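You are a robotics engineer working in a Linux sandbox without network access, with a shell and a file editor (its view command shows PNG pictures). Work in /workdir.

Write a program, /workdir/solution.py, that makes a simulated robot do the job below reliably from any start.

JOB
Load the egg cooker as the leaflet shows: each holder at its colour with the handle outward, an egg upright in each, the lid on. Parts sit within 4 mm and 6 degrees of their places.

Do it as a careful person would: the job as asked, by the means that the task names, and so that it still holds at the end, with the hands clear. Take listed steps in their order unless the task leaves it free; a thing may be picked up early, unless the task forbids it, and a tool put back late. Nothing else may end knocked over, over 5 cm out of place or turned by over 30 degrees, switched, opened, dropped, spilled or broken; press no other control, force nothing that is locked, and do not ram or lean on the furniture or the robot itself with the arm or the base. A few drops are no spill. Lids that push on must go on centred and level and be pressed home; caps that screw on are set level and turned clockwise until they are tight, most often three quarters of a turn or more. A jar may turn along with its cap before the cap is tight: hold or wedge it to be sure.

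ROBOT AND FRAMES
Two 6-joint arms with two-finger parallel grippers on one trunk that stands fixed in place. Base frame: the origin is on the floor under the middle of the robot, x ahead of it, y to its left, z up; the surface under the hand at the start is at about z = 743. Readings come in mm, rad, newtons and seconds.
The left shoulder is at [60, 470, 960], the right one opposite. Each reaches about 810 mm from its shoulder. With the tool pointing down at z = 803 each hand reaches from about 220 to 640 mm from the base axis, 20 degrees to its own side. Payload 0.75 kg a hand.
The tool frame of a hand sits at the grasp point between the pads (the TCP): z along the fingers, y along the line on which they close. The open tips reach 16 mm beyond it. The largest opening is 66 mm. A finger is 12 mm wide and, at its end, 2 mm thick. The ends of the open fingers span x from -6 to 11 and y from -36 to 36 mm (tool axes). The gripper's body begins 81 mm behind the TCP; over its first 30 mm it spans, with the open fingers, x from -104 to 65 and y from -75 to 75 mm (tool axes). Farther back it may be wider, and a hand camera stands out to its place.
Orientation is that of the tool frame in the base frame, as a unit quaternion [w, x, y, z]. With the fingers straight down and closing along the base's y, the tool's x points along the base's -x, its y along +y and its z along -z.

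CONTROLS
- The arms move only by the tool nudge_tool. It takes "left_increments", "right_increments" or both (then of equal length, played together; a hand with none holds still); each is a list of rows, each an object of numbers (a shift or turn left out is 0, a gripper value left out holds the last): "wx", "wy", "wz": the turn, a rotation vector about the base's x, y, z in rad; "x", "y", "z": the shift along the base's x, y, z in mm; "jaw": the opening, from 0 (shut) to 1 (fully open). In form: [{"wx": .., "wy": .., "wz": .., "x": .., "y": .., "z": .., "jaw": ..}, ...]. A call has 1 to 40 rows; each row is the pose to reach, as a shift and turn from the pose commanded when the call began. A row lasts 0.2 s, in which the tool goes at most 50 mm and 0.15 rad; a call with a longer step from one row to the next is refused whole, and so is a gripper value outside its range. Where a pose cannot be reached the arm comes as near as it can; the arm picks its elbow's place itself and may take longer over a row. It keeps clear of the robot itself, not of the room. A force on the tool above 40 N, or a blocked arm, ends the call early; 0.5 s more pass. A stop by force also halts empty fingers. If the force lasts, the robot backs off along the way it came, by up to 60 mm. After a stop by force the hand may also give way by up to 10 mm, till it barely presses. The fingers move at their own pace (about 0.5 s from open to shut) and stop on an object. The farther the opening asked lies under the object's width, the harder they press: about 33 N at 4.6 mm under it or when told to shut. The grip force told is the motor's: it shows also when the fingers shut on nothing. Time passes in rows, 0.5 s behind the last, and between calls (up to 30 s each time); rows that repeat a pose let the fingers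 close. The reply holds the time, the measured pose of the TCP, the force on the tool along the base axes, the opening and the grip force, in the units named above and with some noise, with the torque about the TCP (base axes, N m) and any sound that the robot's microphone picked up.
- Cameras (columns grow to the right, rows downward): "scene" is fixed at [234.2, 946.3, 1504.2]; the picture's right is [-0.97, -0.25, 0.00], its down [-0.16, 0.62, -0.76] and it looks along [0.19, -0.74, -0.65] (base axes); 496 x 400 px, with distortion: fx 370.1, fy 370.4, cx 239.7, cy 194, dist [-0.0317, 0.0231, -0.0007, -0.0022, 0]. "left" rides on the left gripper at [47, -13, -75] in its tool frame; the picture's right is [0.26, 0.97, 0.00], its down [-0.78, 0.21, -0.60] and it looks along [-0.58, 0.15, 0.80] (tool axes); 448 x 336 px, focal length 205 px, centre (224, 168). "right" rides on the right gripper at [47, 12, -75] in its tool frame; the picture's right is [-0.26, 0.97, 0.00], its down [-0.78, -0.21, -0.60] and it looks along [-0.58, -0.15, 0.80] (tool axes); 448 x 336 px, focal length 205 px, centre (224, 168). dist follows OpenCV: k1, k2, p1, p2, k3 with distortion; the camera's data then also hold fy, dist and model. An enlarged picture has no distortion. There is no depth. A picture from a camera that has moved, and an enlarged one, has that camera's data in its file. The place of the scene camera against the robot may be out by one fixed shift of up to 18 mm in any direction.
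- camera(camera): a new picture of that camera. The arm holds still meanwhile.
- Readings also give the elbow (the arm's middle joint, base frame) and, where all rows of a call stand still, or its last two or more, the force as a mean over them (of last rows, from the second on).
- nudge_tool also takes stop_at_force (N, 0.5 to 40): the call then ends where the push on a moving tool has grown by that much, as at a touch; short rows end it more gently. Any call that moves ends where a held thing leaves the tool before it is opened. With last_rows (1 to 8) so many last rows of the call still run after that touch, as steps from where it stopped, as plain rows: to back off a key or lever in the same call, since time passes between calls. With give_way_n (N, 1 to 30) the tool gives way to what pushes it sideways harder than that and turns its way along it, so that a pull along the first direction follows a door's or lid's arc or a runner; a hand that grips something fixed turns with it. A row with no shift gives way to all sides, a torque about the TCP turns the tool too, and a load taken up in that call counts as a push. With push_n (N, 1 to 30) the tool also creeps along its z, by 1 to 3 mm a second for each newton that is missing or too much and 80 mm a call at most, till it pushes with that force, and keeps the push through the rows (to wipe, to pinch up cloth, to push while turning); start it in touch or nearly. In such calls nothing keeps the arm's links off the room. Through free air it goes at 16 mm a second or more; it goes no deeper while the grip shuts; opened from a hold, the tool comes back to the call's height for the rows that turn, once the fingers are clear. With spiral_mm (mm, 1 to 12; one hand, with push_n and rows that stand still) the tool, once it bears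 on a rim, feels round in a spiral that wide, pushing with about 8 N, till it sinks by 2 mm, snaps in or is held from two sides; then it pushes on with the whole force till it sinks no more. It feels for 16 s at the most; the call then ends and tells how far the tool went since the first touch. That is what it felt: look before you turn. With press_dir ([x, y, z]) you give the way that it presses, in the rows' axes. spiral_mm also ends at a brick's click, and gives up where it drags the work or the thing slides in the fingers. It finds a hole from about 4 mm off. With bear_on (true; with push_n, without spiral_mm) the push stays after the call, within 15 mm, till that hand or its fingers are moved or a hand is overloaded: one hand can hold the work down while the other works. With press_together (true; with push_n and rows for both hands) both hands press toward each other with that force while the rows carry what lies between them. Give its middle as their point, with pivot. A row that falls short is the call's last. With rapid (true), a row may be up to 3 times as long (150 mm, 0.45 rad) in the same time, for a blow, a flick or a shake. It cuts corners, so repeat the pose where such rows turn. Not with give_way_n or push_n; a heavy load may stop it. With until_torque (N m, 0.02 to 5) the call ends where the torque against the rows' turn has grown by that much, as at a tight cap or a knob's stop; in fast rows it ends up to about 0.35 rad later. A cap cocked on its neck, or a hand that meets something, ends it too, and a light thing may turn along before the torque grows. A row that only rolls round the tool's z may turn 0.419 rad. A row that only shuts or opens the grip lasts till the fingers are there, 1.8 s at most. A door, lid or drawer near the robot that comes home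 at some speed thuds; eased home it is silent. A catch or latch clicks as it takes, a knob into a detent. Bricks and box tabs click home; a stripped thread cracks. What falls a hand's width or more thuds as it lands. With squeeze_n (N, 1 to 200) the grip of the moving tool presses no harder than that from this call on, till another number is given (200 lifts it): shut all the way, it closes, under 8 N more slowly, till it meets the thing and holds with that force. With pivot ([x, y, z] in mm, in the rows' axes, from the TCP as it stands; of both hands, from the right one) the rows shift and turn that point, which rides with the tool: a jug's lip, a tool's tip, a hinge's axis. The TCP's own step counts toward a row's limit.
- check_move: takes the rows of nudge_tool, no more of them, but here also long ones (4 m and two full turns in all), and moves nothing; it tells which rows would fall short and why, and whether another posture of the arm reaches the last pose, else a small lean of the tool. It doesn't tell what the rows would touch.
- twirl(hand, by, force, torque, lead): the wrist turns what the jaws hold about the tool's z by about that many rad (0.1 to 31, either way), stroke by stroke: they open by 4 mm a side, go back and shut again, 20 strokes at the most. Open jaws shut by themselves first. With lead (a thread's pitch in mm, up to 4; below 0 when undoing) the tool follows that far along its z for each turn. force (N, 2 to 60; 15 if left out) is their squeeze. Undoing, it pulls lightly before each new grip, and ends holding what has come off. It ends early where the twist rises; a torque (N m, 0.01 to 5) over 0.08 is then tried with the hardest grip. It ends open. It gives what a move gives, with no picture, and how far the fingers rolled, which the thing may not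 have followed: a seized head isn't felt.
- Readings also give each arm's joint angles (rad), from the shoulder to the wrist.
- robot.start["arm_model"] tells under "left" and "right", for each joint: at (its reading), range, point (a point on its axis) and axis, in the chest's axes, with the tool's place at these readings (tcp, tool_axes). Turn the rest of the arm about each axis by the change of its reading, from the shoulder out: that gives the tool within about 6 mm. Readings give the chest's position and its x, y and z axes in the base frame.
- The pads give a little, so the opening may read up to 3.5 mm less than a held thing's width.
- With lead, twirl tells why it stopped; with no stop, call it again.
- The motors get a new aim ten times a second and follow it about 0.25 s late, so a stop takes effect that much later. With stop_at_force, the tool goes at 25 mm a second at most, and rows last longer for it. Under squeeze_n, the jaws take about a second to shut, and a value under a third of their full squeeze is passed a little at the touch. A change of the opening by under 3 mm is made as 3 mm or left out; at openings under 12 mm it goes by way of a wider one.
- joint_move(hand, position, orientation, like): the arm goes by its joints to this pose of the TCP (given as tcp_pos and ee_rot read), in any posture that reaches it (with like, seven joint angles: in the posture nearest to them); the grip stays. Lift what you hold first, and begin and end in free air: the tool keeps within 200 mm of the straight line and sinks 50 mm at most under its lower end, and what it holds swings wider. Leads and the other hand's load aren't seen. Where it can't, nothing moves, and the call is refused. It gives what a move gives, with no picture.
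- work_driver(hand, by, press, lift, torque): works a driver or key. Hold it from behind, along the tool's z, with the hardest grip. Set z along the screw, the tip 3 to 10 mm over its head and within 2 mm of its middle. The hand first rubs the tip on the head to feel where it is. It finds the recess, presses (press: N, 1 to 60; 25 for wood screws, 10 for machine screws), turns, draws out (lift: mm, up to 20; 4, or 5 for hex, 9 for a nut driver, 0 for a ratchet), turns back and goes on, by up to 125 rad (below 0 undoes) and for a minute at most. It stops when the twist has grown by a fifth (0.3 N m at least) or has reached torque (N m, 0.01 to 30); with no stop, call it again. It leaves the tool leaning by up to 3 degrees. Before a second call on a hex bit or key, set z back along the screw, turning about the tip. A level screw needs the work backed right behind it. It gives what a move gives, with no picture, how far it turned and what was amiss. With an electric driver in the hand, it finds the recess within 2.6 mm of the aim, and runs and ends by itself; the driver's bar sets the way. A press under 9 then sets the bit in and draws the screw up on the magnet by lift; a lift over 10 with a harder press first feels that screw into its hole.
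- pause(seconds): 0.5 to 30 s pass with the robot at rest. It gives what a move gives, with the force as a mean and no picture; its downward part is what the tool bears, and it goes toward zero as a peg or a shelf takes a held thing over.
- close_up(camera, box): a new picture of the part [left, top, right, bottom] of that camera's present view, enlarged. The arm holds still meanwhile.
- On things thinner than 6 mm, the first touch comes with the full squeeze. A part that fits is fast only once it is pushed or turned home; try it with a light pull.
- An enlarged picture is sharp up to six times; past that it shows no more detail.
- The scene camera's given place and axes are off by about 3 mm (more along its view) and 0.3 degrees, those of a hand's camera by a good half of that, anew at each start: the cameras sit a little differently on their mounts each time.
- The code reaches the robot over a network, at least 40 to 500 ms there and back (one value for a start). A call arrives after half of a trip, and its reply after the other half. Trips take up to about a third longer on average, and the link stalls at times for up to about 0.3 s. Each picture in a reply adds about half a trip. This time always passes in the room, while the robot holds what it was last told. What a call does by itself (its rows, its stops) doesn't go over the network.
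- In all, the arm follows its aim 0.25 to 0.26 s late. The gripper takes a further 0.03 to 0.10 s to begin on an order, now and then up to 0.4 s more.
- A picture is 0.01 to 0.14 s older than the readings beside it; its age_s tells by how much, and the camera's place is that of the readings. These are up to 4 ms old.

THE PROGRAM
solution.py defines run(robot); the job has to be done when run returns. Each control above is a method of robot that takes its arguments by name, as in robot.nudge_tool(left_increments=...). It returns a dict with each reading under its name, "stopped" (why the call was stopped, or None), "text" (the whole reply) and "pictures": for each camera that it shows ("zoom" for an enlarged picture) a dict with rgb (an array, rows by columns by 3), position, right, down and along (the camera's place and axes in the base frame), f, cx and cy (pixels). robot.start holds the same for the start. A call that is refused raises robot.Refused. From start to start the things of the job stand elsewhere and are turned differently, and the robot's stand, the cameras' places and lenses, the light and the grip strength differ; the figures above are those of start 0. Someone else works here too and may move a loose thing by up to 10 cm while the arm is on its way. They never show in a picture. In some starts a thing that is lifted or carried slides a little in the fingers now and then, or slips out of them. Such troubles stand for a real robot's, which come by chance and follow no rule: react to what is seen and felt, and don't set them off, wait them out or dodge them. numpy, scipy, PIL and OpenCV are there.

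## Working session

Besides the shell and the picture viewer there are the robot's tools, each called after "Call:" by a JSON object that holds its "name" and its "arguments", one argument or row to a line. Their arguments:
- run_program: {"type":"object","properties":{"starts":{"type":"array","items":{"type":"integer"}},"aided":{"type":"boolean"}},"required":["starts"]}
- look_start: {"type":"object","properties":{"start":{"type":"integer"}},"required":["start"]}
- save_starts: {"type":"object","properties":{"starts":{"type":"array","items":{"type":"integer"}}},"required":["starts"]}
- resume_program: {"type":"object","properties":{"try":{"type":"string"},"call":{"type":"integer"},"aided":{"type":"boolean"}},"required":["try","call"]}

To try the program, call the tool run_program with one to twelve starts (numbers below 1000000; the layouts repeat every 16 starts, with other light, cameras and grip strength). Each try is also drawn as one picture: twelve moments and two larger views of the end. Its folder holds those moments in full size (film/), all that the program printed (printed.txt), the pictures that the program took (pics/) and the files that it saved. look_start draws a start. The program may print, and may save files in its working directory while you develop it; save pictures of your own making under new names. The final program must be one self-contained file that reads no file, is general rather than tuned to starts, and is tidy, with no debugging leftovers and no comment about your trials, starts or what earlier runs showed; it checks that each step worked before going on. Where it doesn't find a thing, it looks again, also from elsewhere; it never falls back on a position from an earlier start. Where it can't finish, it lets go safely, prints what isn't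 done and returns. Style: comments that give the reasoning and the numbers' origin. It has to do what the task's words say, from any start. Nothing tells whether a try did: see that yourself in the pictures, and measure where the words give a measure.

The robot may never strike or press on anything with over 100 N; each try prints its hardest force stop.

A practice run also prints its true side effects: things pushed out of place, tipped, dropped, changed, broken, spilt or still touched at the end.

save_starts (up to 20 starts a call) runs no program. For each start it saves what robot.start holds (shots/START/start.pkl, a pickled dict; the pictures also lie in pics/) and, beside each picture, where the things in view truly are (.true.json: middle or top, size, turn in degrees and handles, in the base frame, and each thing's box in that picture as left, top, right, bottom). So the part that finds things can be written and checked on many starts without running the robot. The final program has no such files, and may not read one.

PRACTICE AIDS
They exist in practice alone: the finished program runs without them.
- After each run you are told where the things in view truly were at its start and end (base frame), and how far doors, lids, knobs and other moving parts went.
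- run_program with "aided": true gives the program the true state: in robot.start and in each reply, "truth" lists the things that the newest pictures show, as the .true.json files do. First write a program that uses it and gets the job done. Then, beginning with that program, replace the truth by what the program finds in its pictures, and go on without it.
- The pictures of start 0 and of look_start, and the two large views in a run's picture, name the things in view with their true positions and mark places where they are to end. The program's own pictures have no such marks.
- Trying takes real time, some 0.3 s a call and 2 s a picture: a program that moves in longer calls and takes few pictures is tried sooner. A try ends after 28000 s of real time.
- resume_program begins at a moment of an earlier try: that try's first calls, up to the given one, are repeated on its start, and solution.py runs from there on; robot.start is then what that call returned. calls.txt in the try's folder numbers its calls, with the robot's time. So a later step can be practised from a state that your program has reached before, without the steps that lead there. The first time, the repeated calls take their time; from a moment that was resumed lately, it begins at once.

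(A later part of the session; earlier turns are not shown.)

```bash
cd /workdir; ls runs/033_start18/pics | sed -n 380,520p | grep png | tr '\n' ' '; grep -n "camera" runs/033_start18/calls.txt | awk '$2>1185 && $2<1230'; cat mont.py | head -20
```

```text
163_left.png 164_zoom.png 165_zoom.png 166_left.png 168_left.png 169_zoom.png 170_zoom.png 171_left.png 175_left.png 188_left.png 190_left.png 192_left.png 197_left.png 202_left.png 204_left.png 206_left.png 208_left.png 215_left.png 217_left.png 218_zoom.png 219_zoom.png 220_left.png 222_left.png 223_zoom.png 224_zoom.png 225_left.png 237_left.png 252_left.png 254_left.png 256_left.png 260_left.png 265_left.png 268_left.png 270_left.png 272_left.png 285_left.png 287_left.png 289_left.png 294_left.png 298_left.png 302_left.png 304_left.png 306_left.png 325_left.png 327_left.png 330_left.png 334_left.png 339_left.png 344_right.png 346_right.png 348_right.png 355_right.png 357_right.png 358_zoom.png 359_right.png 361_right.png 362_zoom.png 363_right.png 375_right.png 378_right.png 383_left.png 385_left.png 387_left.png 394_left.png 399_left.png 400_zoom.png 401_left.png 403_left.png 404_zoom.png 405_left.png 408_left.png 596:596 1191.4 s camera
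601:601 1214.5 s camera
603:603 1226.2 s camera
import sys,cv2,numpy as np
def mont(files,out,cols=3,scale=1):
    ims=[cv2.imread(f) if isinstance(f,str) else f for f in files]
    h=max(i.shape[0] for i in ims); w=max(i.shape[1] for i in ims)
    rows=(len(ims)+cols-1)//cols
    M=np.zeros((rows*h,cols*w,3),np.uint8)
    for k,i in enumerate(ims):
        M[k//cols*h:k//cols*h+i.shape[0],k%cols*w:k%cols*w+i.shape[1]]=i
        if isinstance(files[k],str): cv2.putText(M,files[k].split('/')[-1][:-4],(k%cols*w+3,k//cols*h+12),0,.4,(0,255,255),1)
    if scale!=1: M=cv2.resize(M,None,fx=scale,fy=scale,interpolation=cv2.INTER_AREA if scale<1 else cv2.INTER_CUBIC)
    cv2.imwrite(out,M)
if __name__=='__main__':
    mont(sys.argv[4:],sys.argv[1],int(sys.argv[2]),float(sys.argv[3]))
```

```bash
cd /workdir; P=runs/033_start18/pics; python3 mont.py v/a.png 3 0.9 $P/555_*.png $P/558_*.png $P/601_*.png $P/603_*.png $P/510_*.png $P/508_*.png; python3 mont.py v/b.png 6 0.42 $P/5{27..52}_zoom.png
```

```text
[ WARN:0@0.014] global loadsave.cpp:275 findDecoder imread_('runs/033_start18/pics/558_*.png'): can't open/read file: check file path/integrity
[ WARN:0@0.014] global loadsave.cpp:275 findDecoder imread_('runs/033_start18/pics/601_*.png'): can't open/read file: check file path/integrity
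[ WARN:0@0.019] global loadsave.cpp:275 findDecoder imread_('runs/033_start18/pics/510_*.png'): can't open/read file: check file path/integrity
[ WARN:0@0.019] global loadsave.cpp:275 findDecoder imread_('runs/033_start18/pics/508_*.png'): can't open/read file: check file path/integrity
Traceback (most recent call last):
  File "/workdir/mont.py", line 13, in <module>
    mont(sys.argv[4:],sys.argv[1],int(sys.argv[2]),float(sys.argv[3]))
    ~~~~^^^^^^^^^^^^^^^^^^^^^^^^^^^^^^^^^^^^^^^^^^^^^^^^^^^^^^^^^^^^^^
  File "/workdir/mont.py", line 4, in mont
    h=max(i.shape[0] for i in ims); w=max(i.shape[1] for i in ims)
  File "/workdir/mont.py", line 4, in <genexpr>
    h=max(i.shape[0] for i in ims); w=max(i.shape[1] for i in ims)
          ^^^^^^^
AttributeError: 'NoneType' object has no attribute 'shape'
[ WARN:0@0.008] global loadsave.cpp:275 findDecoder imread_('runs/033_start18/pics/527_zoom.png'): can't open/read file: check file path/integrity
[ WARN:0@0.008] global loadsave.cpp:275 findDecoder imread_('runs/033_start18/pics/528_zoom.png'): can't open/read file: check file path/integrity
[ WARN:0@0.008] global loadsave.cpp:275 findDecoder imread_('runs/033_start18/pics/529_zoom.png'): can't open/read file: check file path/integrity
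[ WARN:0@0.008] global loadsave.cpp:275 findDecoder imread_('runs/033_start18/pics/530_zoom.png'): can't open/read file: check file path/integrity
[ WARN:0@0.015] global loadsave.cpp:275 findDecoder imread_('runs/033_start18/pics/532_zoom.png'): can't open/read file: check file path/integrity
[ WARN:0@0.015] global loadsave.cpp:275 findDecoder imread_('runs/033_start18/pics/533_zoom.png'): can't open/read file: check file path/integrity
[ WARN:0@0.015] global loadsave.cpp:275 findDecoder imread_('runs/033_start18/pics/534_zoom.png'): can't open/read file: check file path/integrity
[ WARN:0@0.021] global loadsave.cpp:275 findDecoder imread_('runs/033_start18/pics/536_zoom.png'): can't open/read file: check file path/integrity
[ WARN:0@0.021] global loadsave.cpp:275 findDecoder imread_('runs/033_start18/pics/537_zoom.png'): can't open/read file: check file path/integrity
[ WARN:0@0.021] global loadsave.cpp:275 findDecoder imread_('runs/033_start18/pics/538_zoom.png'): can't open/read file: check file path/integrity
[ WARN:0@0.021] global loadsave.cpp:275 findDecoder imread_('runs/033_start18/pics/539_zoom.png'): can't open/read file: check file path/integrity
[ WARN:0@0.021] global loadsave.cpp:275 findDecoder imread_('runs/033_start18/pics/540_zoom.png'): can't open/read file: check file path/integrity
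[ WARN:0@0.021] global loadsave.cpp:275 findDecoder imread_('runs/033_start18/pics/541_zoom.png'): can't open/read file: check file path/integrity
[ WARN:0@0.021] global loadsave.cpp:275 findDecoder imread_('runs/033_start18/pics/542_zoom.png'): can't open/read file: check file path/integrity
[ WARN:0@0.021] global loadsave.cpp:275 findDecoder imread_('runs/033_start18/pics/543_zoom.png'): can't open/read file: check file path/integrity
[ WARN:0@0.021] global loadsave.cpp:275 findDecoder imread_('runs/033_start18/pics/544_zoom.png'): can't open/read file: check file path/integrity
[ WARN:0@0.021] global loadsave.cpp:275 findDecoder imread_('runs/033_start18/pics/545_zoom.png'): can't open/read file: check file path/integrity
[ WARN:0@0.021] global loadsave.cpp:275 findDecoder imread_('runs/033_start18/pics/546_zoom.png'): can't open/read file: check file path/integrity
[ WARN:0@0.021] global loadsave.cpp:275 findDecoder imread_('runs/033_start18/pics/547_zoom.png'): can't open/read file: check file path/integrity
[ WARN:0@0.021] global loadsave.cpp:275 findDecoder imread_('runs/033_start18/pics/548_zoom.png'): can't open/read file: check file path/integrity
[ WARN:0@0.021] global loadsave.cpp:275 findDecoder imread_('runs/033_start18/pics/549_zoom.png'): can't open/read file: check file path/integrity
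[ WARN:0@0.021] global loadsave.cpp:275 findDecoder imread_('runs/033_start18/pics/550_zoom.png'): can't open/read file: check file path/integrity
[ WARN:0@0.021] global loadsave.cpp:275 findDecoder imread_('runs/033_start18/pics/551_zoom.png'): can't open/read file: check file path/integrity
[ WARN:0@0.021] global loadsave.cpp:275 findDecoder imread_('runs/033_start18/pics/552_zoom.png'): can't open/read file: check file path/integrity
Traceback (most recent call last):
  File "/workdir/mont.py", line 13, in <module>
    mont(sys.argv[4:],sys.argv[1],int(sys.argv[2]),float(sys.argv[3]))
    ~~~~^^^^^^^^^^^^^^^^^^^^^^^^^^^^^^^^^^^^^^^^^^^^^^^^^^^^^^^^^^^^^^
  File "/workdir/mont.py", line 4, in mont
    h=max(i.shape[0] for i in ims); w=max(i.shape[1] for i in ims)
  File "/workdir/mont.py", line 4, in <genexpr>
    h=max(i.shape[0] for i in ims); w=max(i.shape[1] for i in ims)
          ^^^^^^^
AttributeError: 'NoneType' object has no attribute 'shape'
```

View /workdir/v/a.png

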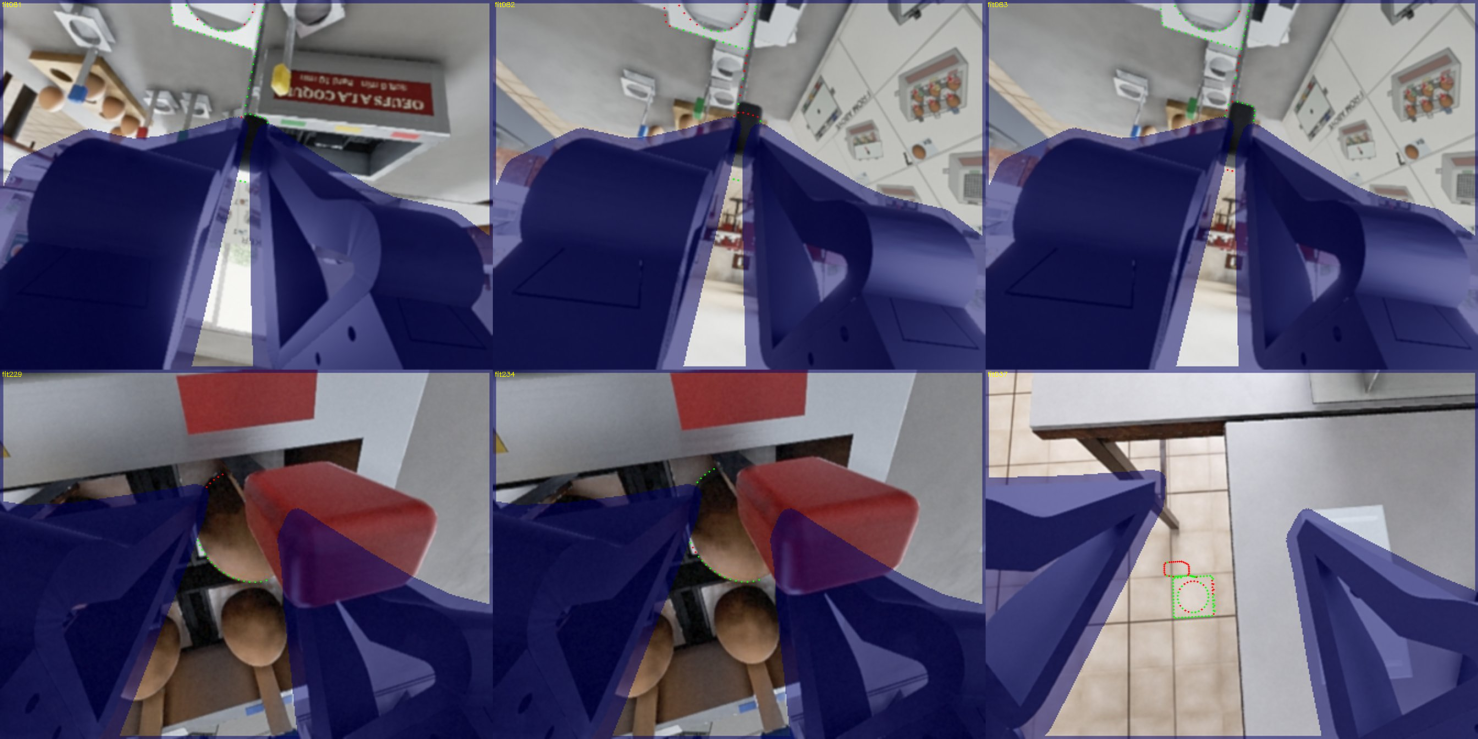

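View /workdir/v/b.png

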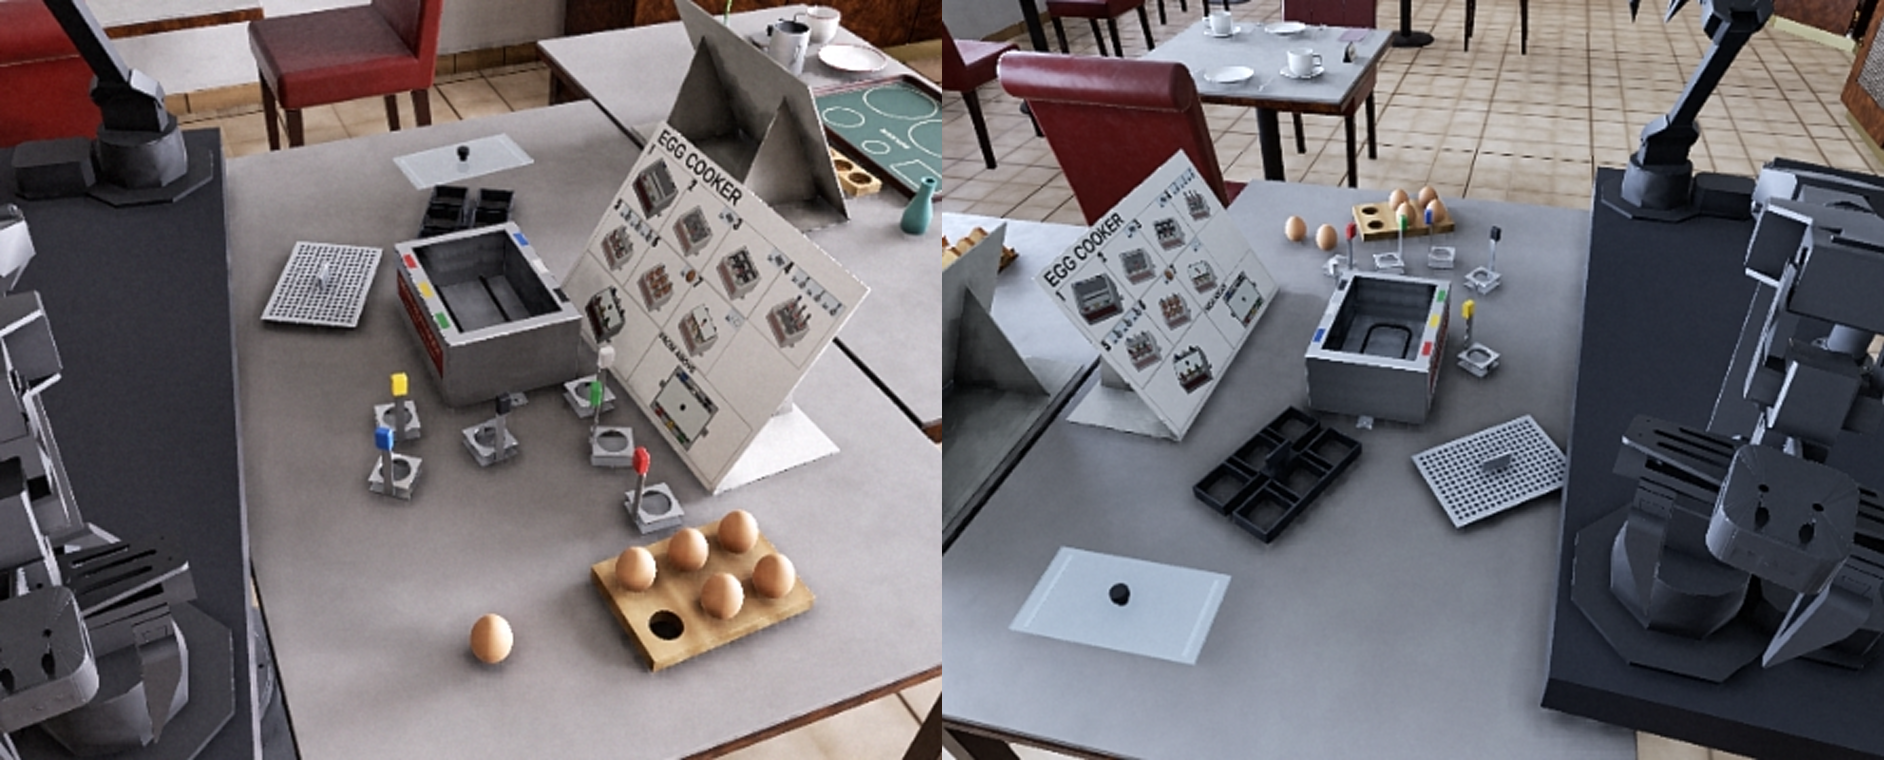

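```bash
cd /workdir; P=runs/033_start18/pics; ls $P | grep png | sort -n | awk -F_ '$1>500 && $1<640' | tr '\n' ' '; python3 - <<'E'
import cv2
im=cv2.imread('/workdir/runs/033_start18/film/11_3603s.png'); print(im.shape)
h,w=im.shape[:2]; s=w/496
c=im[int(150*s):int(230*s),int(140*s):int(240*s)]
cv2.imwrite('/workdir/v/a.png',cv2.resize(c,(700,560),interpolation=cv2.INTER_CUBIC))
E
```

```text
502_left.png 509_left.png 511_left.png 516_right.png 518_right.png 520_right.png 528_right.png 530_right.png 531_zoom.png 532_right.png 534_right.png 535_zoom.png 536_right.png 545_right.png 547_right.png 553_left.png 555_left.png 557_left.png 574_zoom.png 575_zoom.png 576_zoom.png 577_zoom.png 578_zoom.png 579_zoom.png 580_zoom.png 581_zoom.png 582_zoom.png 583_zoom.png 584_zoom.png 585_zoom.png 586_zoom.png 587_zoom.png 588_zoom.png 589_zoom.png 590_zoom.png 591_zoom.png 592_zoom.png 593_zoom.png 594_zoom.png 595_zoom.png 596_zoom.png 597_zoom.png 598_zoom.png 599_zoom.png 603_right.png 606_right.png 610_right.png 615_right.png 619_right.png 622_right.png 627_right.png 631_right.png 634_right.png 637_right.png (400, 640, 3)
```

```bash
cd /workdir; P=runs/033_start18/pics; ls $P | grep png | sort -n | awk -F_ '$1>640 && $1<660' | tr '\n' ' '; python3 mont.py v/b.png 7 0.42 $P/5{74..99}_zoom.png;  python3 mont.py v/a.png 2 1.2 $P/603_right.png $P/606_right.png $(ls $P/*.png | awk -F/ '{split($NF,a,"_"); if (a[1]>644 && a[1]<653) print}')
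```

```text
643_left.png 647_left.png 652_right.png 655_right.png 657_right.png 
```

View /workdir/v/a.png

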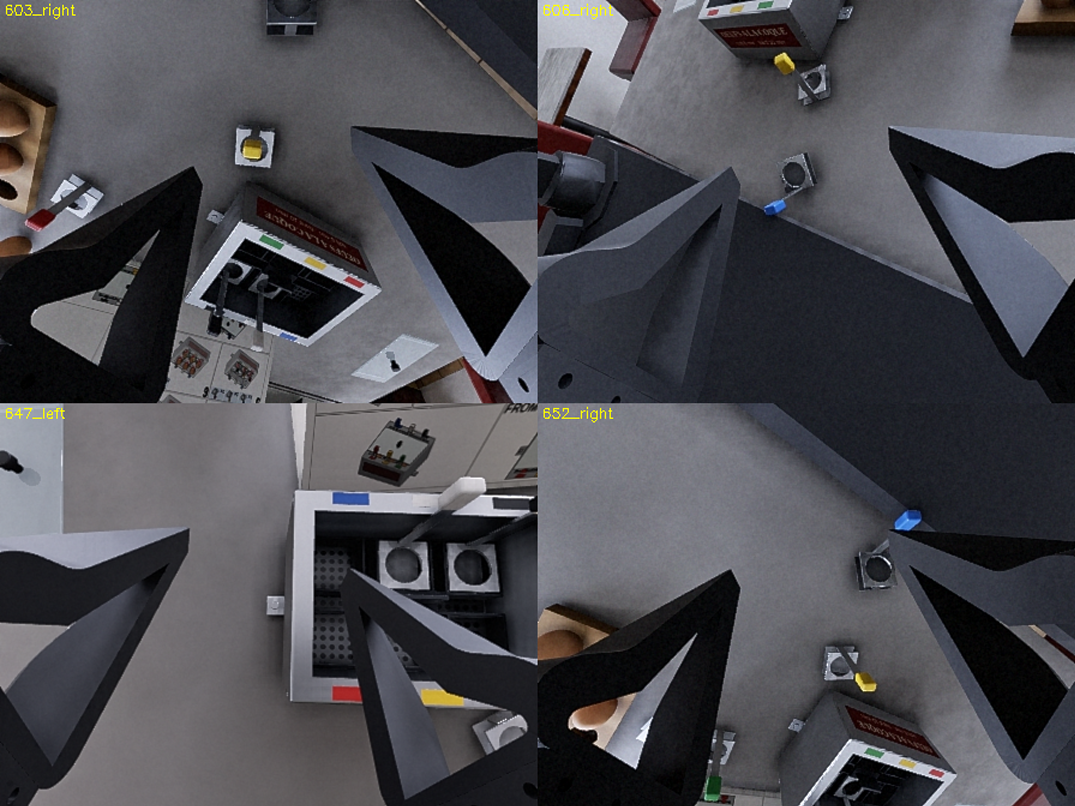

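View /workdir/v/b.png

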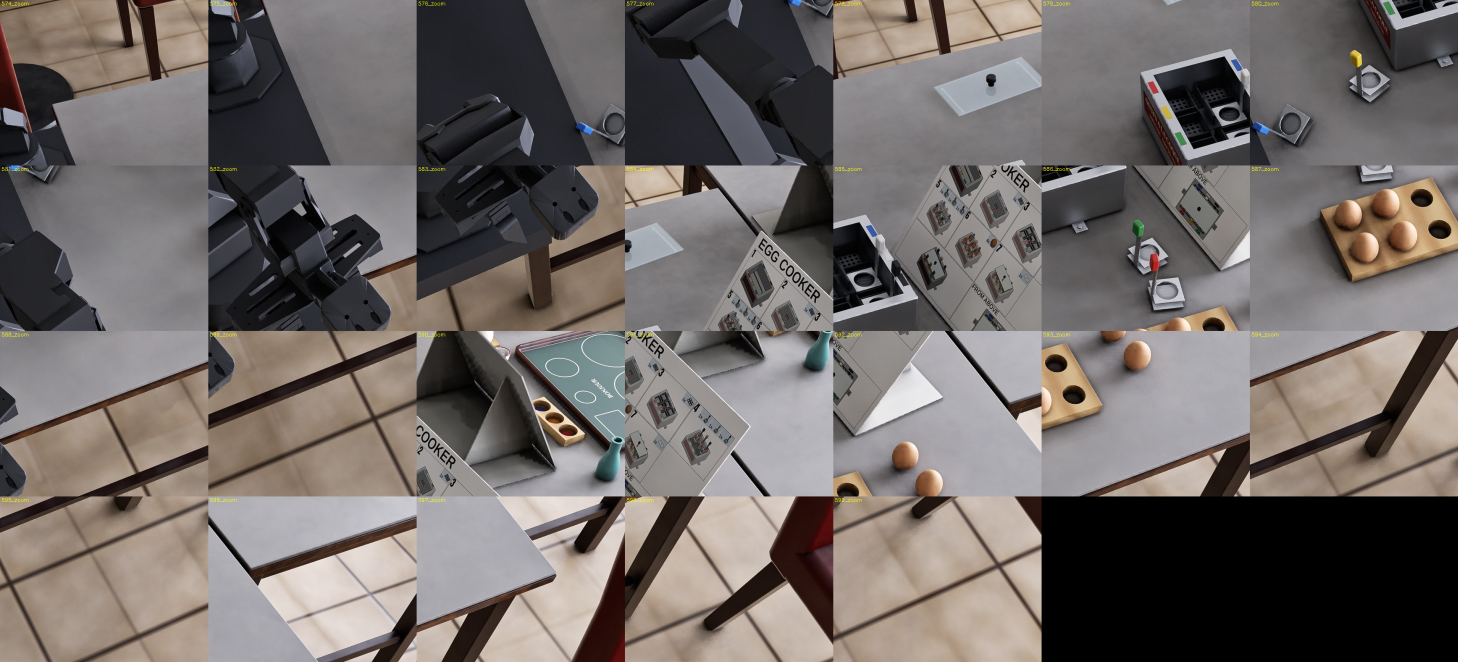

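```bash
cd /workdir; cat parts/1_geometry.py parts/2_shapes.py
```

```text
"""Load the egg cooker in the leaflet's order: guard, grid, six holders, six eggs, lid.

Every part is an edge model that is fitted to enlarged pictures.  All fits feed one Kalman
filter, which also learns the errors of the arms and cameras.  Most places lie beyond the reach
of a hand that points straight down, so grasps and paths are searched for against solid models.
Units: mm, rad, N.  A pose is a 4 x 4 matrix; most functions also take stacks of them.
"""
import contextlib
import itertools
from collections import Counter

import cv2
import numpy as np
from numpy.linalg import inv, norm
from scipy.optimize import linear_sum_assignment
from scipy.spatial.transform import Rotation

DEG = np.pi / 180
SIDES = (-1, 1)


class Trouble(Exception):
    """A step did not go as planned; the message tells what was seen or felt."""


# ------------------------------------------------------------------------------------ geometry

def twist(step):
    """The pose for a shift and a rotation vector, given as six numbers."""
    step = np.asarray(step, float)
    rows = step.reshape(-1, 6)
    poses = np.tile(np.eye(4), (len(rows), 1, 1))
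    poses[:, :3, :3] = Rotation.from_rotvec(rows[:, 3:]).as_matrix()
    poses[:, :3, 3] = rows[:, :3]
    return poses.reshape(step.shape[:-1] + (4, 4))


def untwist(pose):
    return np.concatenate([pose[..., :3, 3],
                           Rotation.from_matrix(pose[..., :3, :3]).as_rotvec()], -1)


def shift(x=0.0, y=0.0, z=0.0):
    offset = np.stack(np.broadcast_arrays(x, y, z), -1)
    poses = np.tile(np.eye(4), offset.shape[:-1] + (1, 1))
    poses[..., :3, 3] = offset
    return poses


def about(axis, angle):
    """The pose turned by `angle` about the axis "x", "y" or "z"."""
    i, j = {"x": (1, 2), "y": (2, 0), "z": (0, 1)}[axis]
    poses = np.tile(np.eye(4), np.shape(angle) + (1, 1))
    poses[..., i, i] = poses[..., j, j] = np.cos(angle)
    poses[..., j, i] = np.sin(angle)
    poses[..., i, j] = -np.sin(angle)
    return poses


def flat(x, y, z, yaw):
    return shift(x, y, z) @ about("z", yaw)


def moved(pose, points):
    """Points of a frame, expressed in the frame that holds its pose."""
    return points @ np.swapaxes(pose[..., :3, :3], -1, -2) + pose[..., None, :3, 3]


def unit(vectors):
    return vectors / (norm(vectors, axis=-1, keepdims=True) + 1e-12)


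def yaw_of(pose):
    return np.arctan2(pose[..., 1, 0], pose[..., 0, 0])


def tilt_of(pose):
    return np.arccos(np.clip(pose[..., 2, 2], -1, 1))


def wrapped(angle, period=2 * np.pi):
    return (angle + period / 2) % period - period / 2


def lattice(*axes):
    """All combinations of the axes' values, one to a row."""
    return np.stack(np.meshgrid(*axes, indexing="ij"), -1).reshape(-1, len(axes))


# -------------------------------------------------------------------------------------- shapes
# An edge sample is nine numbers: its place, its direction and the way to its brighter side
# (zero where that depends on the light).  All sizes were measured in enlarged pictures.

def line(start, end, count, bright=(0, 0, 0)):
    start, end = np.array(start, float), np.array(end, float)
    places = start + np.outer((np.arange(count) + 0.5) / count, end - start)
    return np.c_[places, np.tile(np.r_[unit(end - start), bright], (count, 1))]


def rectangle(x, y, z, half_x, half_y, spacing, inside=0):
    """A level rectangle; `inside` is 1 if it is brighter than what surrounds it, -1 if darker."""
    count_x, count_y = (max(1, round(2 * half / spacing)) for half in (half_x, half_y))
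    edges = []
    for side in SIDES:
        at_x, at_y = x + side * half_x, y + side * half_y
        edges += [line((x - half_x, at_y, z), (x + half_x, at_y, z), count_x,
                       (0, -side * inside, 0)),
                  line((at_x, y - half_y, z), (at_x, y + half_y, z), count_y,
                       (-side * inside, 0, 0))]
    return np.vstack(edges)


def circle(x, y, z, radius, count, inside=0):
    angle = (np.arange(count) + 0.5) * 2 * np.pi / count
    out = np.c_[np.cos(angle), np.sin(angle), np.zeros(count)]
    return np.c_[(x, y, z) + radius * out, np.cross((0, 0, 1), out), -inside * out]


def box(x, y, half_x, half_y, bottom, top):
    return x - half_x, y - half_y, bottom, x + half_x, y + half_y, top


def box_skin(corners, spacing):
    """Points that cover the surface of a box."""
    low, high = np.array(corners[:3], float), np.array(corners[3:], float)
    points = lattice(*(np.linspace(a, b, int(np.ceil((b - a) / spacing)) + 1)
                       for a, b in zip(low, high)))
    return points[(np.isclose(points, low) | np.isclose(points, high)).any(1)]


def turned_body(radii, heights):
    """The farthest point in given directions of a convex body that is round about z."""
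    def farthest(directions):
        level = norm(directions[:, :2], axis=1)
        best = (np.outer(level, radii) + np.outer(directions[:, 2], heights)).argmax(1)
        return np.c_[unit(directions[:, :2]) * np.take(radii, best)[:, None],
                     np.take(heights, best)]
    return farthest


def silhouette(farthest, count, eye):
    """Evenly spread edge samples on the outline of a convex body as seen from `eye`."""
    sight = unit(farthest(np.array([[1.0, 1, 1], [-1, -1, -1]])).mean(0) - eye)
    across = unit(np.cross(sight, np.eye(3)[np.abs(sight).argmin()]))
    angle = np.arange(48) * 2 * np.pi / 48
    fan = np.outer(np.cos(angle), across) + np.outer(np.sin(angle), np.cross(sight, across))
    normals = fan
    for _ in range(2):  # in perspective the grazing rays spread, and the normals lean with them
        rays = farthest(normals) - eye
        normals = unit(fan - np.outer((rays * fan).sum(1) / (rays @ sight), sight))
    corners = farthest(normals)
    chords = np.roll(corners, -1, 0) - corners
    lengths = norm(np.cross(chords, sight), axis=1) + 1e-9
    run = np.r_[0, np.cumsum(lengths)]
    wanted = (np.arange(count) + 0.5) / count * run[-1]
    index = np.searchsorted(run, wanted) - 1
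    places = corners[index] + chords[index] * ((wanted - run[index]) / lengths[index])[:, None]
    along = unit(np.cross((normals + np.roll(normals, -1, 0))[index], places - eye))
    return np.c_[places, along, np.zeros((count, 3))]


class Shape:
    """What a kind of thing looks like (edges, one curved body) and fills (boxes, balls)."""

    def __init__(self, edges=(), boxes=(), balls=(), curved=None, period=2 * np.pi, clear=False,
                 toppled=(), spacing=13):
        self.edges = np.vstack(list(edges) + [np.zeros((0, 9))])
        self.boxes = np.array(boxes, float).reshape(-1, 6)
        self.balls = np.array(balls, float).reshape(-1, 4)
        self.curved = curved    # its farthest-point function and its number of samples
        self.period = period    # the turn about z after which it looks the same; 0 if round
        self.clear = clear      # whether it hides none of its own edges
        directions = unit(box_skin((-1, -1, -1, 1, 1, 1), 0.7))
        self.skin = np.vstack([box_skin(corners, spacing) for corners in self.boxes]
                              + [ball[:3] + ball[3] * directions for ball in self.balls])
        self.low, self.high = self.skin.min(0), self.skin.max(0)
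        self.corners = lattice(*zip(self.low, self.high))
        self.radius = norm(self.skin[:, :2], axis=1).max()
        self.rests = [np.eye(4)]    # its poses on a table: upright, then those after a fall
        for turn in toppled:
            skin = moved(turn, self.skin)
            self.rests.append(shift(*-skin[:, :2].mean(0), -skin[:, 2].min()) @ turn)

    def seen_from(self, eye, stride=1):
        """The edge samples that the shape itself does not hide."""
        edges = self.edges[::stride]
        if not self.clear:
            edges = edges[~self.hides(edges[:, :3], eye, -0.15)]
        return np.vstack([edges, silhouette(*self.curved, eye)[::stride]]) if self.curved else edges

    def hides(self, points, eye, grown):
        """Whether the shape, grown by so much, lies between each point and the eye."""
        rays = (eye - points)[:, None] + 1e-9
        near = (self.boxes[:, :3] - grown - points[:, None]) / rays
        far = (self.boxes[:, 3:] + grown - points[:, None]) / rays
        enter, leave = np.minimum(near, far).max(2), np.maximum(near, far).min(2)
        to_ball = self.balls[:, :3] - points[:, None]
        share = np.clip((to_ball * rays).sum(2) / (rays * rays).sum(2), 0, 1)
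        miss = norm(to_ball - share[..., None] * rays, axis=2)
        return (((enter < leave) & (leave > 0) & (enter < 1)).any(1)
                | (miss < self.balls[:, 3] + grown).any(1))

    def distance(self, points):
        """How far each point is from the solid; below zero inside it."""
        nearest = np.full(len(points), np.inf, np.float32)
        columns = np.ascontiguousarray(points.T, np.float32)
        for corners in self.boxes.astype(np.float32):
            gap = np.maximum(corners[:3, None] - columns, columns - corners[3:, None])
            nearest = np.minimum(nearest, norm(np.maximum(gap, 0), axis=0)
                                 + np.minimum(gap.max(0), 0))
        for ball in self.balls.astype(np.float32):
            nearest = np.minimum(nearest, norm(columns - ball[:3, None], axis=0) - ball[3])
        return nearest


# Each shape has its origin in the middle of its underside.  The cooker's x runs along it and its
# y away from the side with the label.
RIM, FLOOR = 110.0, 30.0    # the cooker's rim and the floor of its 204 x 142 mm well
GUARD_PLATE = 12.0          # top of the guard's plate, on which the grid and the holders stand
GRID_WALL = 22.0
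RING = 21.0                 # top of a holder's ring plate
KNOB = np.array([0, 29, 101.0])   # middle of a holder's 18 x 12 x 26 mm handle
HANDLE = np.vstack([KNOB + lattice((-8, 0, 8), (-5, 5), (-12, -4, 4, 12)),     # 1 mm deep in it
                    lattice((-5, 5), [24], np.arange(24, 88, 8))])
EGG_IN_RING, EGG_IN_BOARD = 5.5, 6.0    # height of an egg's underside there
EGG_WAIST = 24.5            # height of an egg's widest part
LID_RIB = 5.0               # the ribs under the lid sink so far into the well
COLUMNS, ROW = (70, 0, -70), 39     # the cells, in the leaflet's order of columns
MARK_ROW = 82.5             # the colour marks on the rim


def fin_edges(bottom, top):
    """The 44 x 4 mm fin by which the guard and the grid are carried."""
    return [rectangle(0, 0, top, 22, 2, 5)] + [line((x, y, bottom), (x, y, top), 3)
                                               for x in (-22, 22) for y in (-2, 2)]


def cooker_shape():
    edges = [rectangle(0, 0, RIM, 102, 71, 4, -1), rectangle(0, 0, RIM - 2, 119.8, 91.7, 12),
             rectangle(0, 0, 0, 120, 92, 16)]
    edges += [rectangle(x, side * MARK_ROW, RIM + 0.5, 16, 5.5, 4.5)
              for x in COLUMNS for side in SIDES]
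    edges += [line((-100, -92.5, z), (100, -92.5, z), 16) for z in (35.4, 85)]   # the label
    edges += [line((x, -92.5, 35.4), (x, -92.5, 85), 6) for x in (-100, 100)]
    walls = []
    for side in SIDES:   # the upper outer edges are rounded, hence the narrower top layer
        walls += [box(0, side * 81.5, 120, 10.5, 0, RIM - 2), box(side * 111, 0, 9, 71, 0, RIM - 2),
                  box(0, side * 80, 117, 9, RIM - 3, RIM),
                  box(side * 109.5, 0, 7.5, 71, RIM - 3, RIM)]
    return Shape(edges, walls + [box(0, 0, 102, 71, 0, FLOOR), box(0, 0, 144, 12, 0, 5)])


def guard_shape():
    holes = [circle(9.79 * i, 9.55 * j, GUARD_PLATE, 2.7, 4, -1)
             for i in range(-9, 10, 3) for j in (-6, -4, -2, 2, 4, 6)]
    feet = [box(90 * i, 57 * j, 5, 5, 0, GUARD_PLATE - 2) for i in SIDES for j in SIDES]
    return Shape([rectangle(0, 0, GUARD_PLATE, 100, 69, 4)] + holes + fin_edges(GUARD_PLATE, 34),
                 [box(0, 0, 100, 69, GUARD_PLATE - 2, GUARD_PLATE),
                  box(0, 0, 22, 2, GUARD_PLATE, 34)] + feet, period=np.pi)


def grid_shape():
    edges = fin_edges(27, 52) + [rectangle(0, 0, 27, 28, 12, 8)]
    walls = [box(0, 0, 22, 2, 27, 52), box(0, 0, 28, 12, 24, 27)]
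    for y in (-ROW, ROW):
        edges += [rectangle(0, y, GRID_WALL, 99.5, 29.5, 6), rectangle(0, y, 0, 99.5, 29.5, 8, -1)]
        walls += [box(0, y + side * 28.25, 99.5, 1.25, 0, GRID_WALL) for side in SIDES]
        for x in COLUMNS:
            edges += [rectangle(x, y, GRID_WALL, 27, 27, 9, -1), rectangle(x, y, 0, 27, 27, 9, 1)]
            walls += [box(x + side * 28.25, y, 1.25, 27, 0, GRID_WALL) for side in SIDES]
    return Shape(edges, walls, period=np.pi)


def holder_shape():
    edges = [rectangle(0, 0, RING, 25, 25, 4), rectangle(0, 0, 3, 25, 25, 7),
             circle(0, 0, RING, 19.5, 28)]
    edges += [line((side * 6, 24, 24), (side * 6, 24, 86), 14) for side in SIDES]
    solids = [box(0, 0, 25, 25, 0, 3), box(0, 0, 25, 25, RING - 2, RING),
              box(0, 24, 5.6, 1, 3, 88), box(0, KNOB[1], 9, 6, 88, 114)]
    falls = [about("y", 100 * DEG), about("y", -100 * DEG), about("x", 117 * DEG),
             about("x", -84 * DEG)]     # on a plate's edge and the handle
    return Shape(edges, solids, toppled=falls,
                 curved=(lambda way: KNOB + np.sign(way) * (6, 3, 10) + 3 * unit(way), 36))


def egg_shape():
    angle = np.linspace(0, np.pi, 120)
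    radii = 21.37 * np.abs(np.sin(angle)) ** 1.07 * (1 + 0.15 * np.cos(angle))
    balls = [(0, 0, 20, 19.8), (0, 0, 25, 21.5), (0, 0, 34, 19), (0, 0, 43, 13.7)]
    return Shape(balls=balls, curved=(turned_body(radii, 28.5 * (1 - np.cos(angle))), 64),
                 period=0, toppled=[about("y", 90 * DEG)])


def lid_shape():
    edges = [rectangle(0, 0, 7.5, 114, 58, 6)]
    edges += [rectangle(side * 97.5, 0, LID_RIB, 3, 50, 8, 1) for side in SIDES]
    solids = [box(0, 0, 114, 58, LID_RIB, 9), box(0, 0, 9, 9, 9, 32)]
    solids += [box(side * 97.5, 0, 2.5, 50, 0, LID_RIB) for side in SIDES]
    knob = turned_body((8.5, 10.2, 10.9, 10.9, 10.2, 8.5), (20, 20.7, 22.4, 29.6, 31.3, 32))
    return Shape(edges, solids, curved=(knob, 32), period=np.pi, clear=True)


def board_shape():
    holes = [circle(x, y, 20, 18, 8) for x in (-33, 33) for y in (-66, 0, 66)]
    return Shape([rectangle(0, 0, 20, 66, 100, 6), rectangle(0, 0, 0, 66, 100, 8)] + holes,
                 [box(0, 0, 66, 100, 0, 20)], period=np.pi)


def leaflet_shape():
    """A 420 x 302 mm card that leans back by 30 degrees, with the frames round its drawings."""
    def at(x, up):
        return x, up * np.sin(30 * DEG), up * np.cos(30 * DEG)
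    edges = [line(at(-201, up), at(201, up), 20) for up in (0, 96, 184, 272, 302)]
    edges += [line(at(x, 8), at(x, 272), 16) for x in (-210, 0, 210)]
    edges += [line(at(x, 96), at(x, 272), 10) for x in (-100.5, 100.5)]
    steps = [(-210, at(0, up + 20)[1], at(0, up)[2], 210, 170, at(0, up + 20)[2])
             for up in range(0, 300, 20)]
    return Shape(edges, steps, clear=True)


COOKER, GUARD, GRID, HOLDER = cooker_shape(), guard_shape(), grid_shape(), holder_shape()
EGG, LID, BOARD, LEAFLET = egg_shape(), lid_shape(), board_shape(), leaflet_shape()
NAMES = {COOKER: "cooker", LEAFLET: "leaflet", GUARD: "element guard", GRID: "holder grid",
         LID: "lid", BOARD: "egg board", HOLDER: "holder", EGG: "egg"}
# The robot's shoulders and the plate that carries them, which overhangs the table (base frame).
PEDESTAL = Shape(boxes=[box(75, 0, 105, 605, 775, 835)]
                 + [box(60, 470 * side, 70, 70, 835, 1030) for side in SIDES], spacing=200)

# A finger in cross-sections: tool z, its x from and to, and its inner and outer face counted from
# half the opening.  The inner faces lean, so flat things are held by the very tips.
FINGER = np.array([(16, -3, 9, 0, 2), (0, -8, 12, 1.2, 8), (-15, -14, 15, 2.3, 14),
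                   (-30, -19, 18, 3.4, 21), (-38, -22, 21, 4, 23.5), (-47, -25, 27, 4.7, 25.5),
                   (-57, -28, 28, 5.5, 26.5), (-66, -21, 21, 6, 26.5), (-73, -21, 21, 6.5, 26.5)])
TIP = np.array([3.0, 0, 16])    # midway between the finger tips, in the tool frame
# The rest of the hand: rail, its top plate, hand camera, the housing opposite, neck and wrist.
HAND = Shape(boxes=[box(0, 0, 19, 77, -100, -73), box(0, 0, 34, 45, -104, -95),
                    box(52, 0, 13, 26, -96, -74), box(-88, 0, 27, 27, -138, -93),
                    box(-14, 0, 28, 20, -135, -88), box(0, 0, 30, 30, -225, -135)], spacing=27)


def finger_bounds(heights):
    return [np.interp(-heights, -FINGER[:, 0], column) for column in FINGER.T[1:]]


def finger_sections(opening, heights):
    """Points round both fingers at the given tool heights: [finger, height, point, xyz]."""
    low, high, inner, outer = finger_bounds(heights)
    ring = [np.c_[low + (high - low) * share, face + opening / 2, heights]
            for face in (inner, outer) for share in (0, 1 / 3, 2 / 3, 1)]
    return np.stack(ring, 1) * np.array([[1, -1, 1], [1, 1, 1]])[:, None, None]


def hand_distance(points, opening):
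    """How far each set of points in the tool frame is from the fingers and the hand."""
    x, y, z = np.moveaxis(points, -1, 0)
    low, high, inner, outer = finger_bounds(z)
    y = np.abs(y) - np.reshape(opening, (-1, 1)) / 2
    gaps = np.array([np.maximum(low - x, x - high), np.maximum(inner - y, y - outer), z - TIP[2]])
    fingers = norm(np.maximum(gaps, 0), axis=0) + np.minimum(gaps.max(0), 0)
    return np.minimum(np.where(z < FINGER[-1, 0], np.inf, fingers),
                      HAND.distance(points.reshape(-1, 3)).reshape(z.shape)).min(1)


def hand_skin(opening):
    """Points that cover the fingers and the hand, for one opening or for many."""
    heights = np.array([16, 10, 4, -2, -8, -14, -20, -27, -35, -45, -55, -66])
    fingers = finger_sections(0, heights).reshape(-1, 3)
    sides = np.repeat([-0.5, 0.5, 0], [len(fingers) // 2] * 2 + [len(HAND.skin)])
    return np.vstack([fingers, HAND.skin]) + np.multiply.outer(opening, np.outer(sides, (0, 1, 0)))
```

```bash
cd /workdir; cat parts/3_vision.py; cat dev/mkresume.py; cat dev/topple.py
```

```text
# -------------------------------------------------------------------------------------- vision

def camera_pose(picture):
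    pose = shift(*picture["position"])
    axes = np.c_[picture["right"], picture["down"], picture["along"]]
    pose[:3, :3] = Rotation.from_matrix(axes).as_matrix()
    return pose


def sample(image, pixels, method=cv2.INTER_LINEAR, border=cv2.BORDER_CONSTANT):
    """The image's values at a table of pixel positions."""
    if not np.size(pixels):
        return np.zeros(np.shape(pixels)[:2] + image.shape[2:])
    return cv2.remap(image, np.asarray(pixels, np.float32), None, method, borderMode=border)


class View:
    """An undistorted picture.  Poses given to it are those of a shape in the camera's frame.

    `blockers` are pairs of a shape and its pose that may hide the shape looked for.
    """

    def __init__(self, rgb, focal, centre, camera):
        self.image = cv2.GaussianBlur(np.asarray(rgb, np.float32), (0, 0), 0.7)
        self.focal, self.camera = focal, camera
        self.centre = np.float32(centre) - 0.5   # OpenCV counts from a pixel's middle
        self.free = np.zeros(rgb.shape[:2], np.uint8)
        self.free[3:-3, 3:-3] = 1
        self.fields = {}

    def pixels(self, points):
        return points[..., :2] * (self.focal / np.maximum(points[..., 2:], 1)) + self.centre

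    def cover(self, points, margin):
        """Leave out of all fits what the convex hull of these points covers."""
        hull = cv2.convexHull(np.clip(self.pixels(points), -2e4, 2e4).astype(np.int32))
        cv2.fillConvexPoly(self.free, hull, 0)
        cv2.polylines(self.free, [hull], True, 0, 2 * int(margin) + 1)

    def is_free(self, points):
        return sample(self.free, self.pixels(points)[None], cv2.INTER_NEAREST)[0] > 0

    def visible(self, shape, pose, blockers, in_picture=True):
        edges = shape.seen_from(inv(pose)[:3, 3])
        if in_picture:
            edges = edges[self.is_free(moved(pose, edges[:, :3]))]
        return edges[~self.blocked(moved(pose, edges[:, :3]), blockers)]

    @staticmethod
    def blocked(points, blockers):
        hidden = np.zeros(len(points), bool)
        for shape, pose in blockers:
            middle = moved(pose, shape.corners).mean(0)
            if (norm(np.cross(unit(points), middle), axis=1) < norm(shape.high - shape.low) / 2).any():
                back = inv(pose)
                hidden |= shape.hides(moved(back, points), back[:3, 3], 0.5)
        return hidden

    def normals(self, pose, edges):
        """Each sample's pixel, its normal in the picture and the sign of its brighter side."""
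        places = self.pixels(moved(pose, edges[:, :3]))
        along, bright = (self.pixels(moved(pose, edges[:, :3] + 0.1 * edges[:, k:k + 3])) - places
                         for k in (3, 6))
        normals = unit(along)[:, ::-1] * (-1, 1)
        return places, normals, np.sign((bright * normals).sum(1))

    def field(self, blur):
        """Edge directions as (cos, sin) of the doubled angle, spread over `blur` pixels.

        Returns the field and the factor by which it is smaller than the picture.
        """
        level = max(0, round(2 * np.log2(blur)))
        if not self.fields:
            smooth = cv2.GaussianBlur(self.image, (0, 0), 0.8)
            dx, dy = cv2.Sobel(smooth, -1, 1, 0, scale=1 / 8), cv2.Sobel(smooth, -1, 0, 1, scale=1 / 8)
            doubled = np.dstack([(dx * dx - dy * dy).sum(2), 2 * (dx * dy).sum(2)])
            # Edges count alike whatever their contrast, once it is well over the grain.
            self.fields["sharp"] = doubled * (self.free / (norm(doubled, axis=2) + 12))[..., None]
        if level not in self.fields:
            blur = 2 ** (level / 2)
            scale = min(1, 1.5 / blur)
            small = cv2.resize(self.fields["sharp"], None, fx=scale, fy=scale,
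                               interpolation=cv2.INTER_AREA)
            self.fields[level] = cv2.GaussianBlur(small, (0, 0), blur * scale) * (1 + blur / 2), scale
        return self.fields[level]

    def agreement(self, pose, edges, points, blur):
        """How well the picture's edges agree with each set of `points`: `edges` moved a little."""
        field, scale = self.field(blur)
        normal_x, normal_y = self.normals(pose, edges)[1].T
        wanted = np.c_[normal_x ** 2 - normal_y ** 2, 2 * normal_x * normal_y].astype(np.float32)
        lens = np.diag([self.focal * scale, self.focal * scale, 1, 0])[:3]
        lens[:2, 2] = (self.centre + 0.5) * scale - 0.5
        found = sample(field, cv2.perspectiveTransform(points, lens))
        return found.reshape(len(points), -1) @ wanted.ravel() / len(edges)

    def seek(self, shape, pose, spread, blockers):
        """Promising poses among many drawn round `pose` with the covariance `spread`.

        The wider that leaves the search, the more are given; none if the pose is certain.
        """
        edges = self.visible(shape, pose, blockers, in_picture=False)
        edges = edges[::1 + len(edges) // 150]
        if len(edges) < 10:
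            return
        steps = np.random.default_rng(0).normal(size=(3000, 6)) @ np.linalg.cholesky(spread).T
        steps[0] = 0
        pixels = self.pixels(moved(pose @ twist(steps[:100]), edges[:, :3]))
        scatter = np.median(norm(pixels - pixels[0], axis=2))
        unlikely = 0.004 * (steps @ inv(spread) * steps).sum(1)

        def ranked(middle, scale):
            poses = middle @ twist(scale * steps)
            blur = max(1, scale * scatter / 6)
            scores = self.agreement(middle, edges, moved(poses, edges[:, :3]), blur)
            return poses[np.argsort(scale ** 2 * unlikely - scores)]

        if scatter > 1.5:
            for best in ranked(pose, 1.3)[:int(np.clip(scatter / 4, 1, 8))]:
                for scale in (0.5, 0.2, 0.08):
                    if scale * scatter > 2:
                        best = ranked(best, scale)[0]
                yield best

    def nearest_edges(self, pose, edges, reach):
        """Search along each sample's normal: the edge's pixel, the normal, and if there is one."""
        places, normals, signs = self.normals(pose, edges)
        offsets = np.arange(-reach - 3, reach + 3.01, 0.5)
        track = places[:, None] + offsets[:, None] * normals[:, None]
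        sideways = (normals[:, ::-1] * (-1, 1))[:, None]
        left, middle, right = (sample(self.image, track + k * sideways, cv2.INTER_CUBIC,
                                      cv2.BORDER_REPLICATE) for k in (-1.5, 0, 1.5))
        profile = (left + middle + right) / 3
        slope = profile[:, 2:] - profile[:, :-2]
        strength = np.where(signs[:, None] == 0, np.sqrt((slope ** 2).mean(2)),
                            slope.mean(2) * signs[:, None])
        before, here, after = strength[:, 4:-6], strength[:, 5:-5], strength[:, 6:-4]
        askew = np.sqrt(((right - left)[:, 6:-6] ** 2).mean(2)) / 3
        # The share of the slope that is left 2.5 pixels away tells shading from an outline.
        soft = ((slope[:, :-10] + slope[:, 10:]) * slope[:, 5:-5]).mean(2) / (2 * here ** 2 + 1e-6)
        sharp = np.abs(here) * np.clip(1 - soft / 0.6, 0, 1) ** 2
        # A peak of over 2 grey levels a pixel that runs within about 30 degrees of the edge.
        peak = (here > before) & (here >= after) & (here > 2) & (askew < 0.6 * here) & (sharp > 0)
        merit = peak * sharp ** 0.5 * np.exp(-(offsets[6:-6] / reach) ** 2)
        best = np.arange(len(edges)), merit.argmax(1)
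        bend = np.minimum(before[best] - 2 * here[best] + after[best], -1e-6)
        offset = offsets[6:-6][best[1]] + np.clip(0.25 * (before[best] - after[best]) / bend, -1, 1)
        return places + offset[:, None] * normals, normals, peak[best]

    def fit(self, shape, start, expected, spread, blockers):
        """Move the shape from `start` onto the picture's edges, given where it is expected.

        Returns the pose, the information matrix that the edges add, the share of the visible
        samples that lie on an edge, and their number.
        """
        pose, prior = start, inv(spread)
        per_mm = self.focal / max(moved(start, shape.corners)[:, 2].mean(), 60)
        tolerance = max(1.1, 0.6 * per_mm)   # the models are good to about 0.6 mm
        for reach in np.ceil(np.array([6, 3.5, 2, 2]) * tolerance):
            edges = self.visible(shape, pose, blockers)
            if len(edges) < 10:
                return pose, np.zeros((6, 6)), 0.0, 0
            targets, normals, found = self.nearest_edges(pose, edges, reach)
            for width in reach * np.array([0.5, 0.4, 0.3, 0.25]):
                points = moved(pose, edges[:, :3])
                misses = ((targets - self.pixels(points)) * normals).sum(1)
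                depth = points[:, 2:]
                pull = np.c_[normals, -(normals * points[:, :2] / depth).sum(1)] * self.focal / depth
                pull = pull @ pose[:3, :3]
                slopes = np.c_[pull, np.cross(edges[:, :3], pull)]
                # Robust weights; neighbouring samples err alike, so each counts for a third.
                weights = found / (1 + (misses / width) ** 2) ** 2 / (3 * (tolerance / 2) ** 2)
                information = slopes.T @ (slopes * weights[:, None])
                gradient = slopes.T @ (weights * misses) - prior @ untwist(inv(expected) @ pose)
                pose = pose @ twist(np.linalg.solve(information + prior, gradient))
        hits = int((found & (np.abs(misses) < tolerance)).sum())
        return pose, information, hits / len(edges), hits

    def shows(self, points, world):
        """Which of these points of the base frame can be seen."""
        points = moved(inv(self.camera.pose), points)
        return self.is_free(points) & ~self.blocked(points, world.blockers(self))

    def colour(self, points, blockers=()):
        """The median colour at those of the points that can be seen, or None."""
        seen = self.is_free(points) & ~self.blocked(points, blockers)
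        if seen.mean() < 0.3:
            return None
        return np.median(sample(self.image, self.pixels(points[seen])[None])[0], 0)


def colour_name(colour, metal):
    """Name a handle's or a mark's colour; bare metal beside it tells the light's cast and strength."""
    if colour is None or metal is None:
        return None
    relative = (colour + 5) / (metal + 5)   # the offset keeps grain from tinting black
    hue, saturation, value = cv2.cvtColor(np.float32([[relative]]), cv2.COLOR_RGB2HSV)[0, 0]
    if saturation < 0.24:
        return "white" if value > 0.57 else "black"
    hues = {"red": 0, "yellow": 52, "green": 125, "blue": 215}
    return min(hues, key=lambda name: abs(wrapped(hue - hues[name], 360)))


"""mkresume.py run_folder n [body.py] -> solution.py that resumes from jobNN.pkl"""
import os,sys,re,subprocess,zlib,base64
d,n=sys.argv[1],int(sys.argv[2])
t=float(re.findall(rf'saved {n} t = ([\d.]+)',open(d+('/log.txt' if os.path.exists(d+'/log.txt') else '/printed.txt')).read())[-1])
lines=open(d+'/calls.txt').read().split('\n')
for l in lines:
    m=re.findall(r'([\d.]+) s',l)
    if m and abs(float(m[0])-t)<2.5: print(l[:110])
blob=base64.b64encode(zlib.compress(open(f'{d}/job{n:02d}.pkl','rb').read())).decode()
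body=open(sys.argv[3]).read() if len(sys.argv)>3 else 'def body(job):\n    job.load()\n'
open('/tmp/res.py','w').write(f'''
import zlib,base64
{body}
def run(robot):
    job=debug_load(zlib.decompress(base64.b64decode("{blob}")),robot)
    try: body(job)
    except (Trouble,RuntimeError) as e: print("Not done:",e)
    job.finish()
''')
subprocess.run(['python3','/workdir/build.py','/workdir/dev/t_opt.py','/tmp/res.py'])
from corner import *
kind=sys.argv[1];rng=np.random.default_rng(int(sys.argv[2]))
def case(seed):
    rng=np.random.default_rng(seed)
    s=int(rng.choice([0,1,2,3,5,6,9,10,11,12,14,15]));shape={'h':HOLDER,'e':EGG,'m':HOLDER}[kind]
    step=(shape,COLOURS[rng.integers(6)]);job=setup(s,step);th=job.part(*step);w=job.world
    home=th.pose[:3,3].copy() if rng.random()<.6 or kind=='m' else np.array([300,0,0.])
    while True:
        a=rng.uniform(0,7);r=rng.uniform(20,100);rest=shape.rests[0 if kind=='m' else rng.integers(1,len(shape.rests))]
        p=flat(home[0]+r*np.cos(a),home[1]+r*np.sin(a),w.height,yaw_of(th.pose)+rng.uniform(-.5,.5) if kind=='m' else rng.uniform(0,7))@rest
        c=clearance(moved(p,shape.skin)[None],job.planner.others(th))[0]
        if c>(8 if kind=='m' else 1): break
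    th.attach(w.table,p)
    return s,job,step,th,c,[i for i,x in enumerate(shape.rests) if x is rest][0]
if __name__=='__main__':
  for seed in range(int(sys.argv[2]),int(sys.argv[3])):
    s,job,step,th,c,k=case(seed);t=time.time()
    d=min(norm(th.middle-a.shoulder) for a in job.arms)
    print(seed,s,step[1],th.middle[:2].round(),'rest',k,'clear',round(c),'dist',round(d),bring(job,step,th),round(time.time()-t),flush=True)
```

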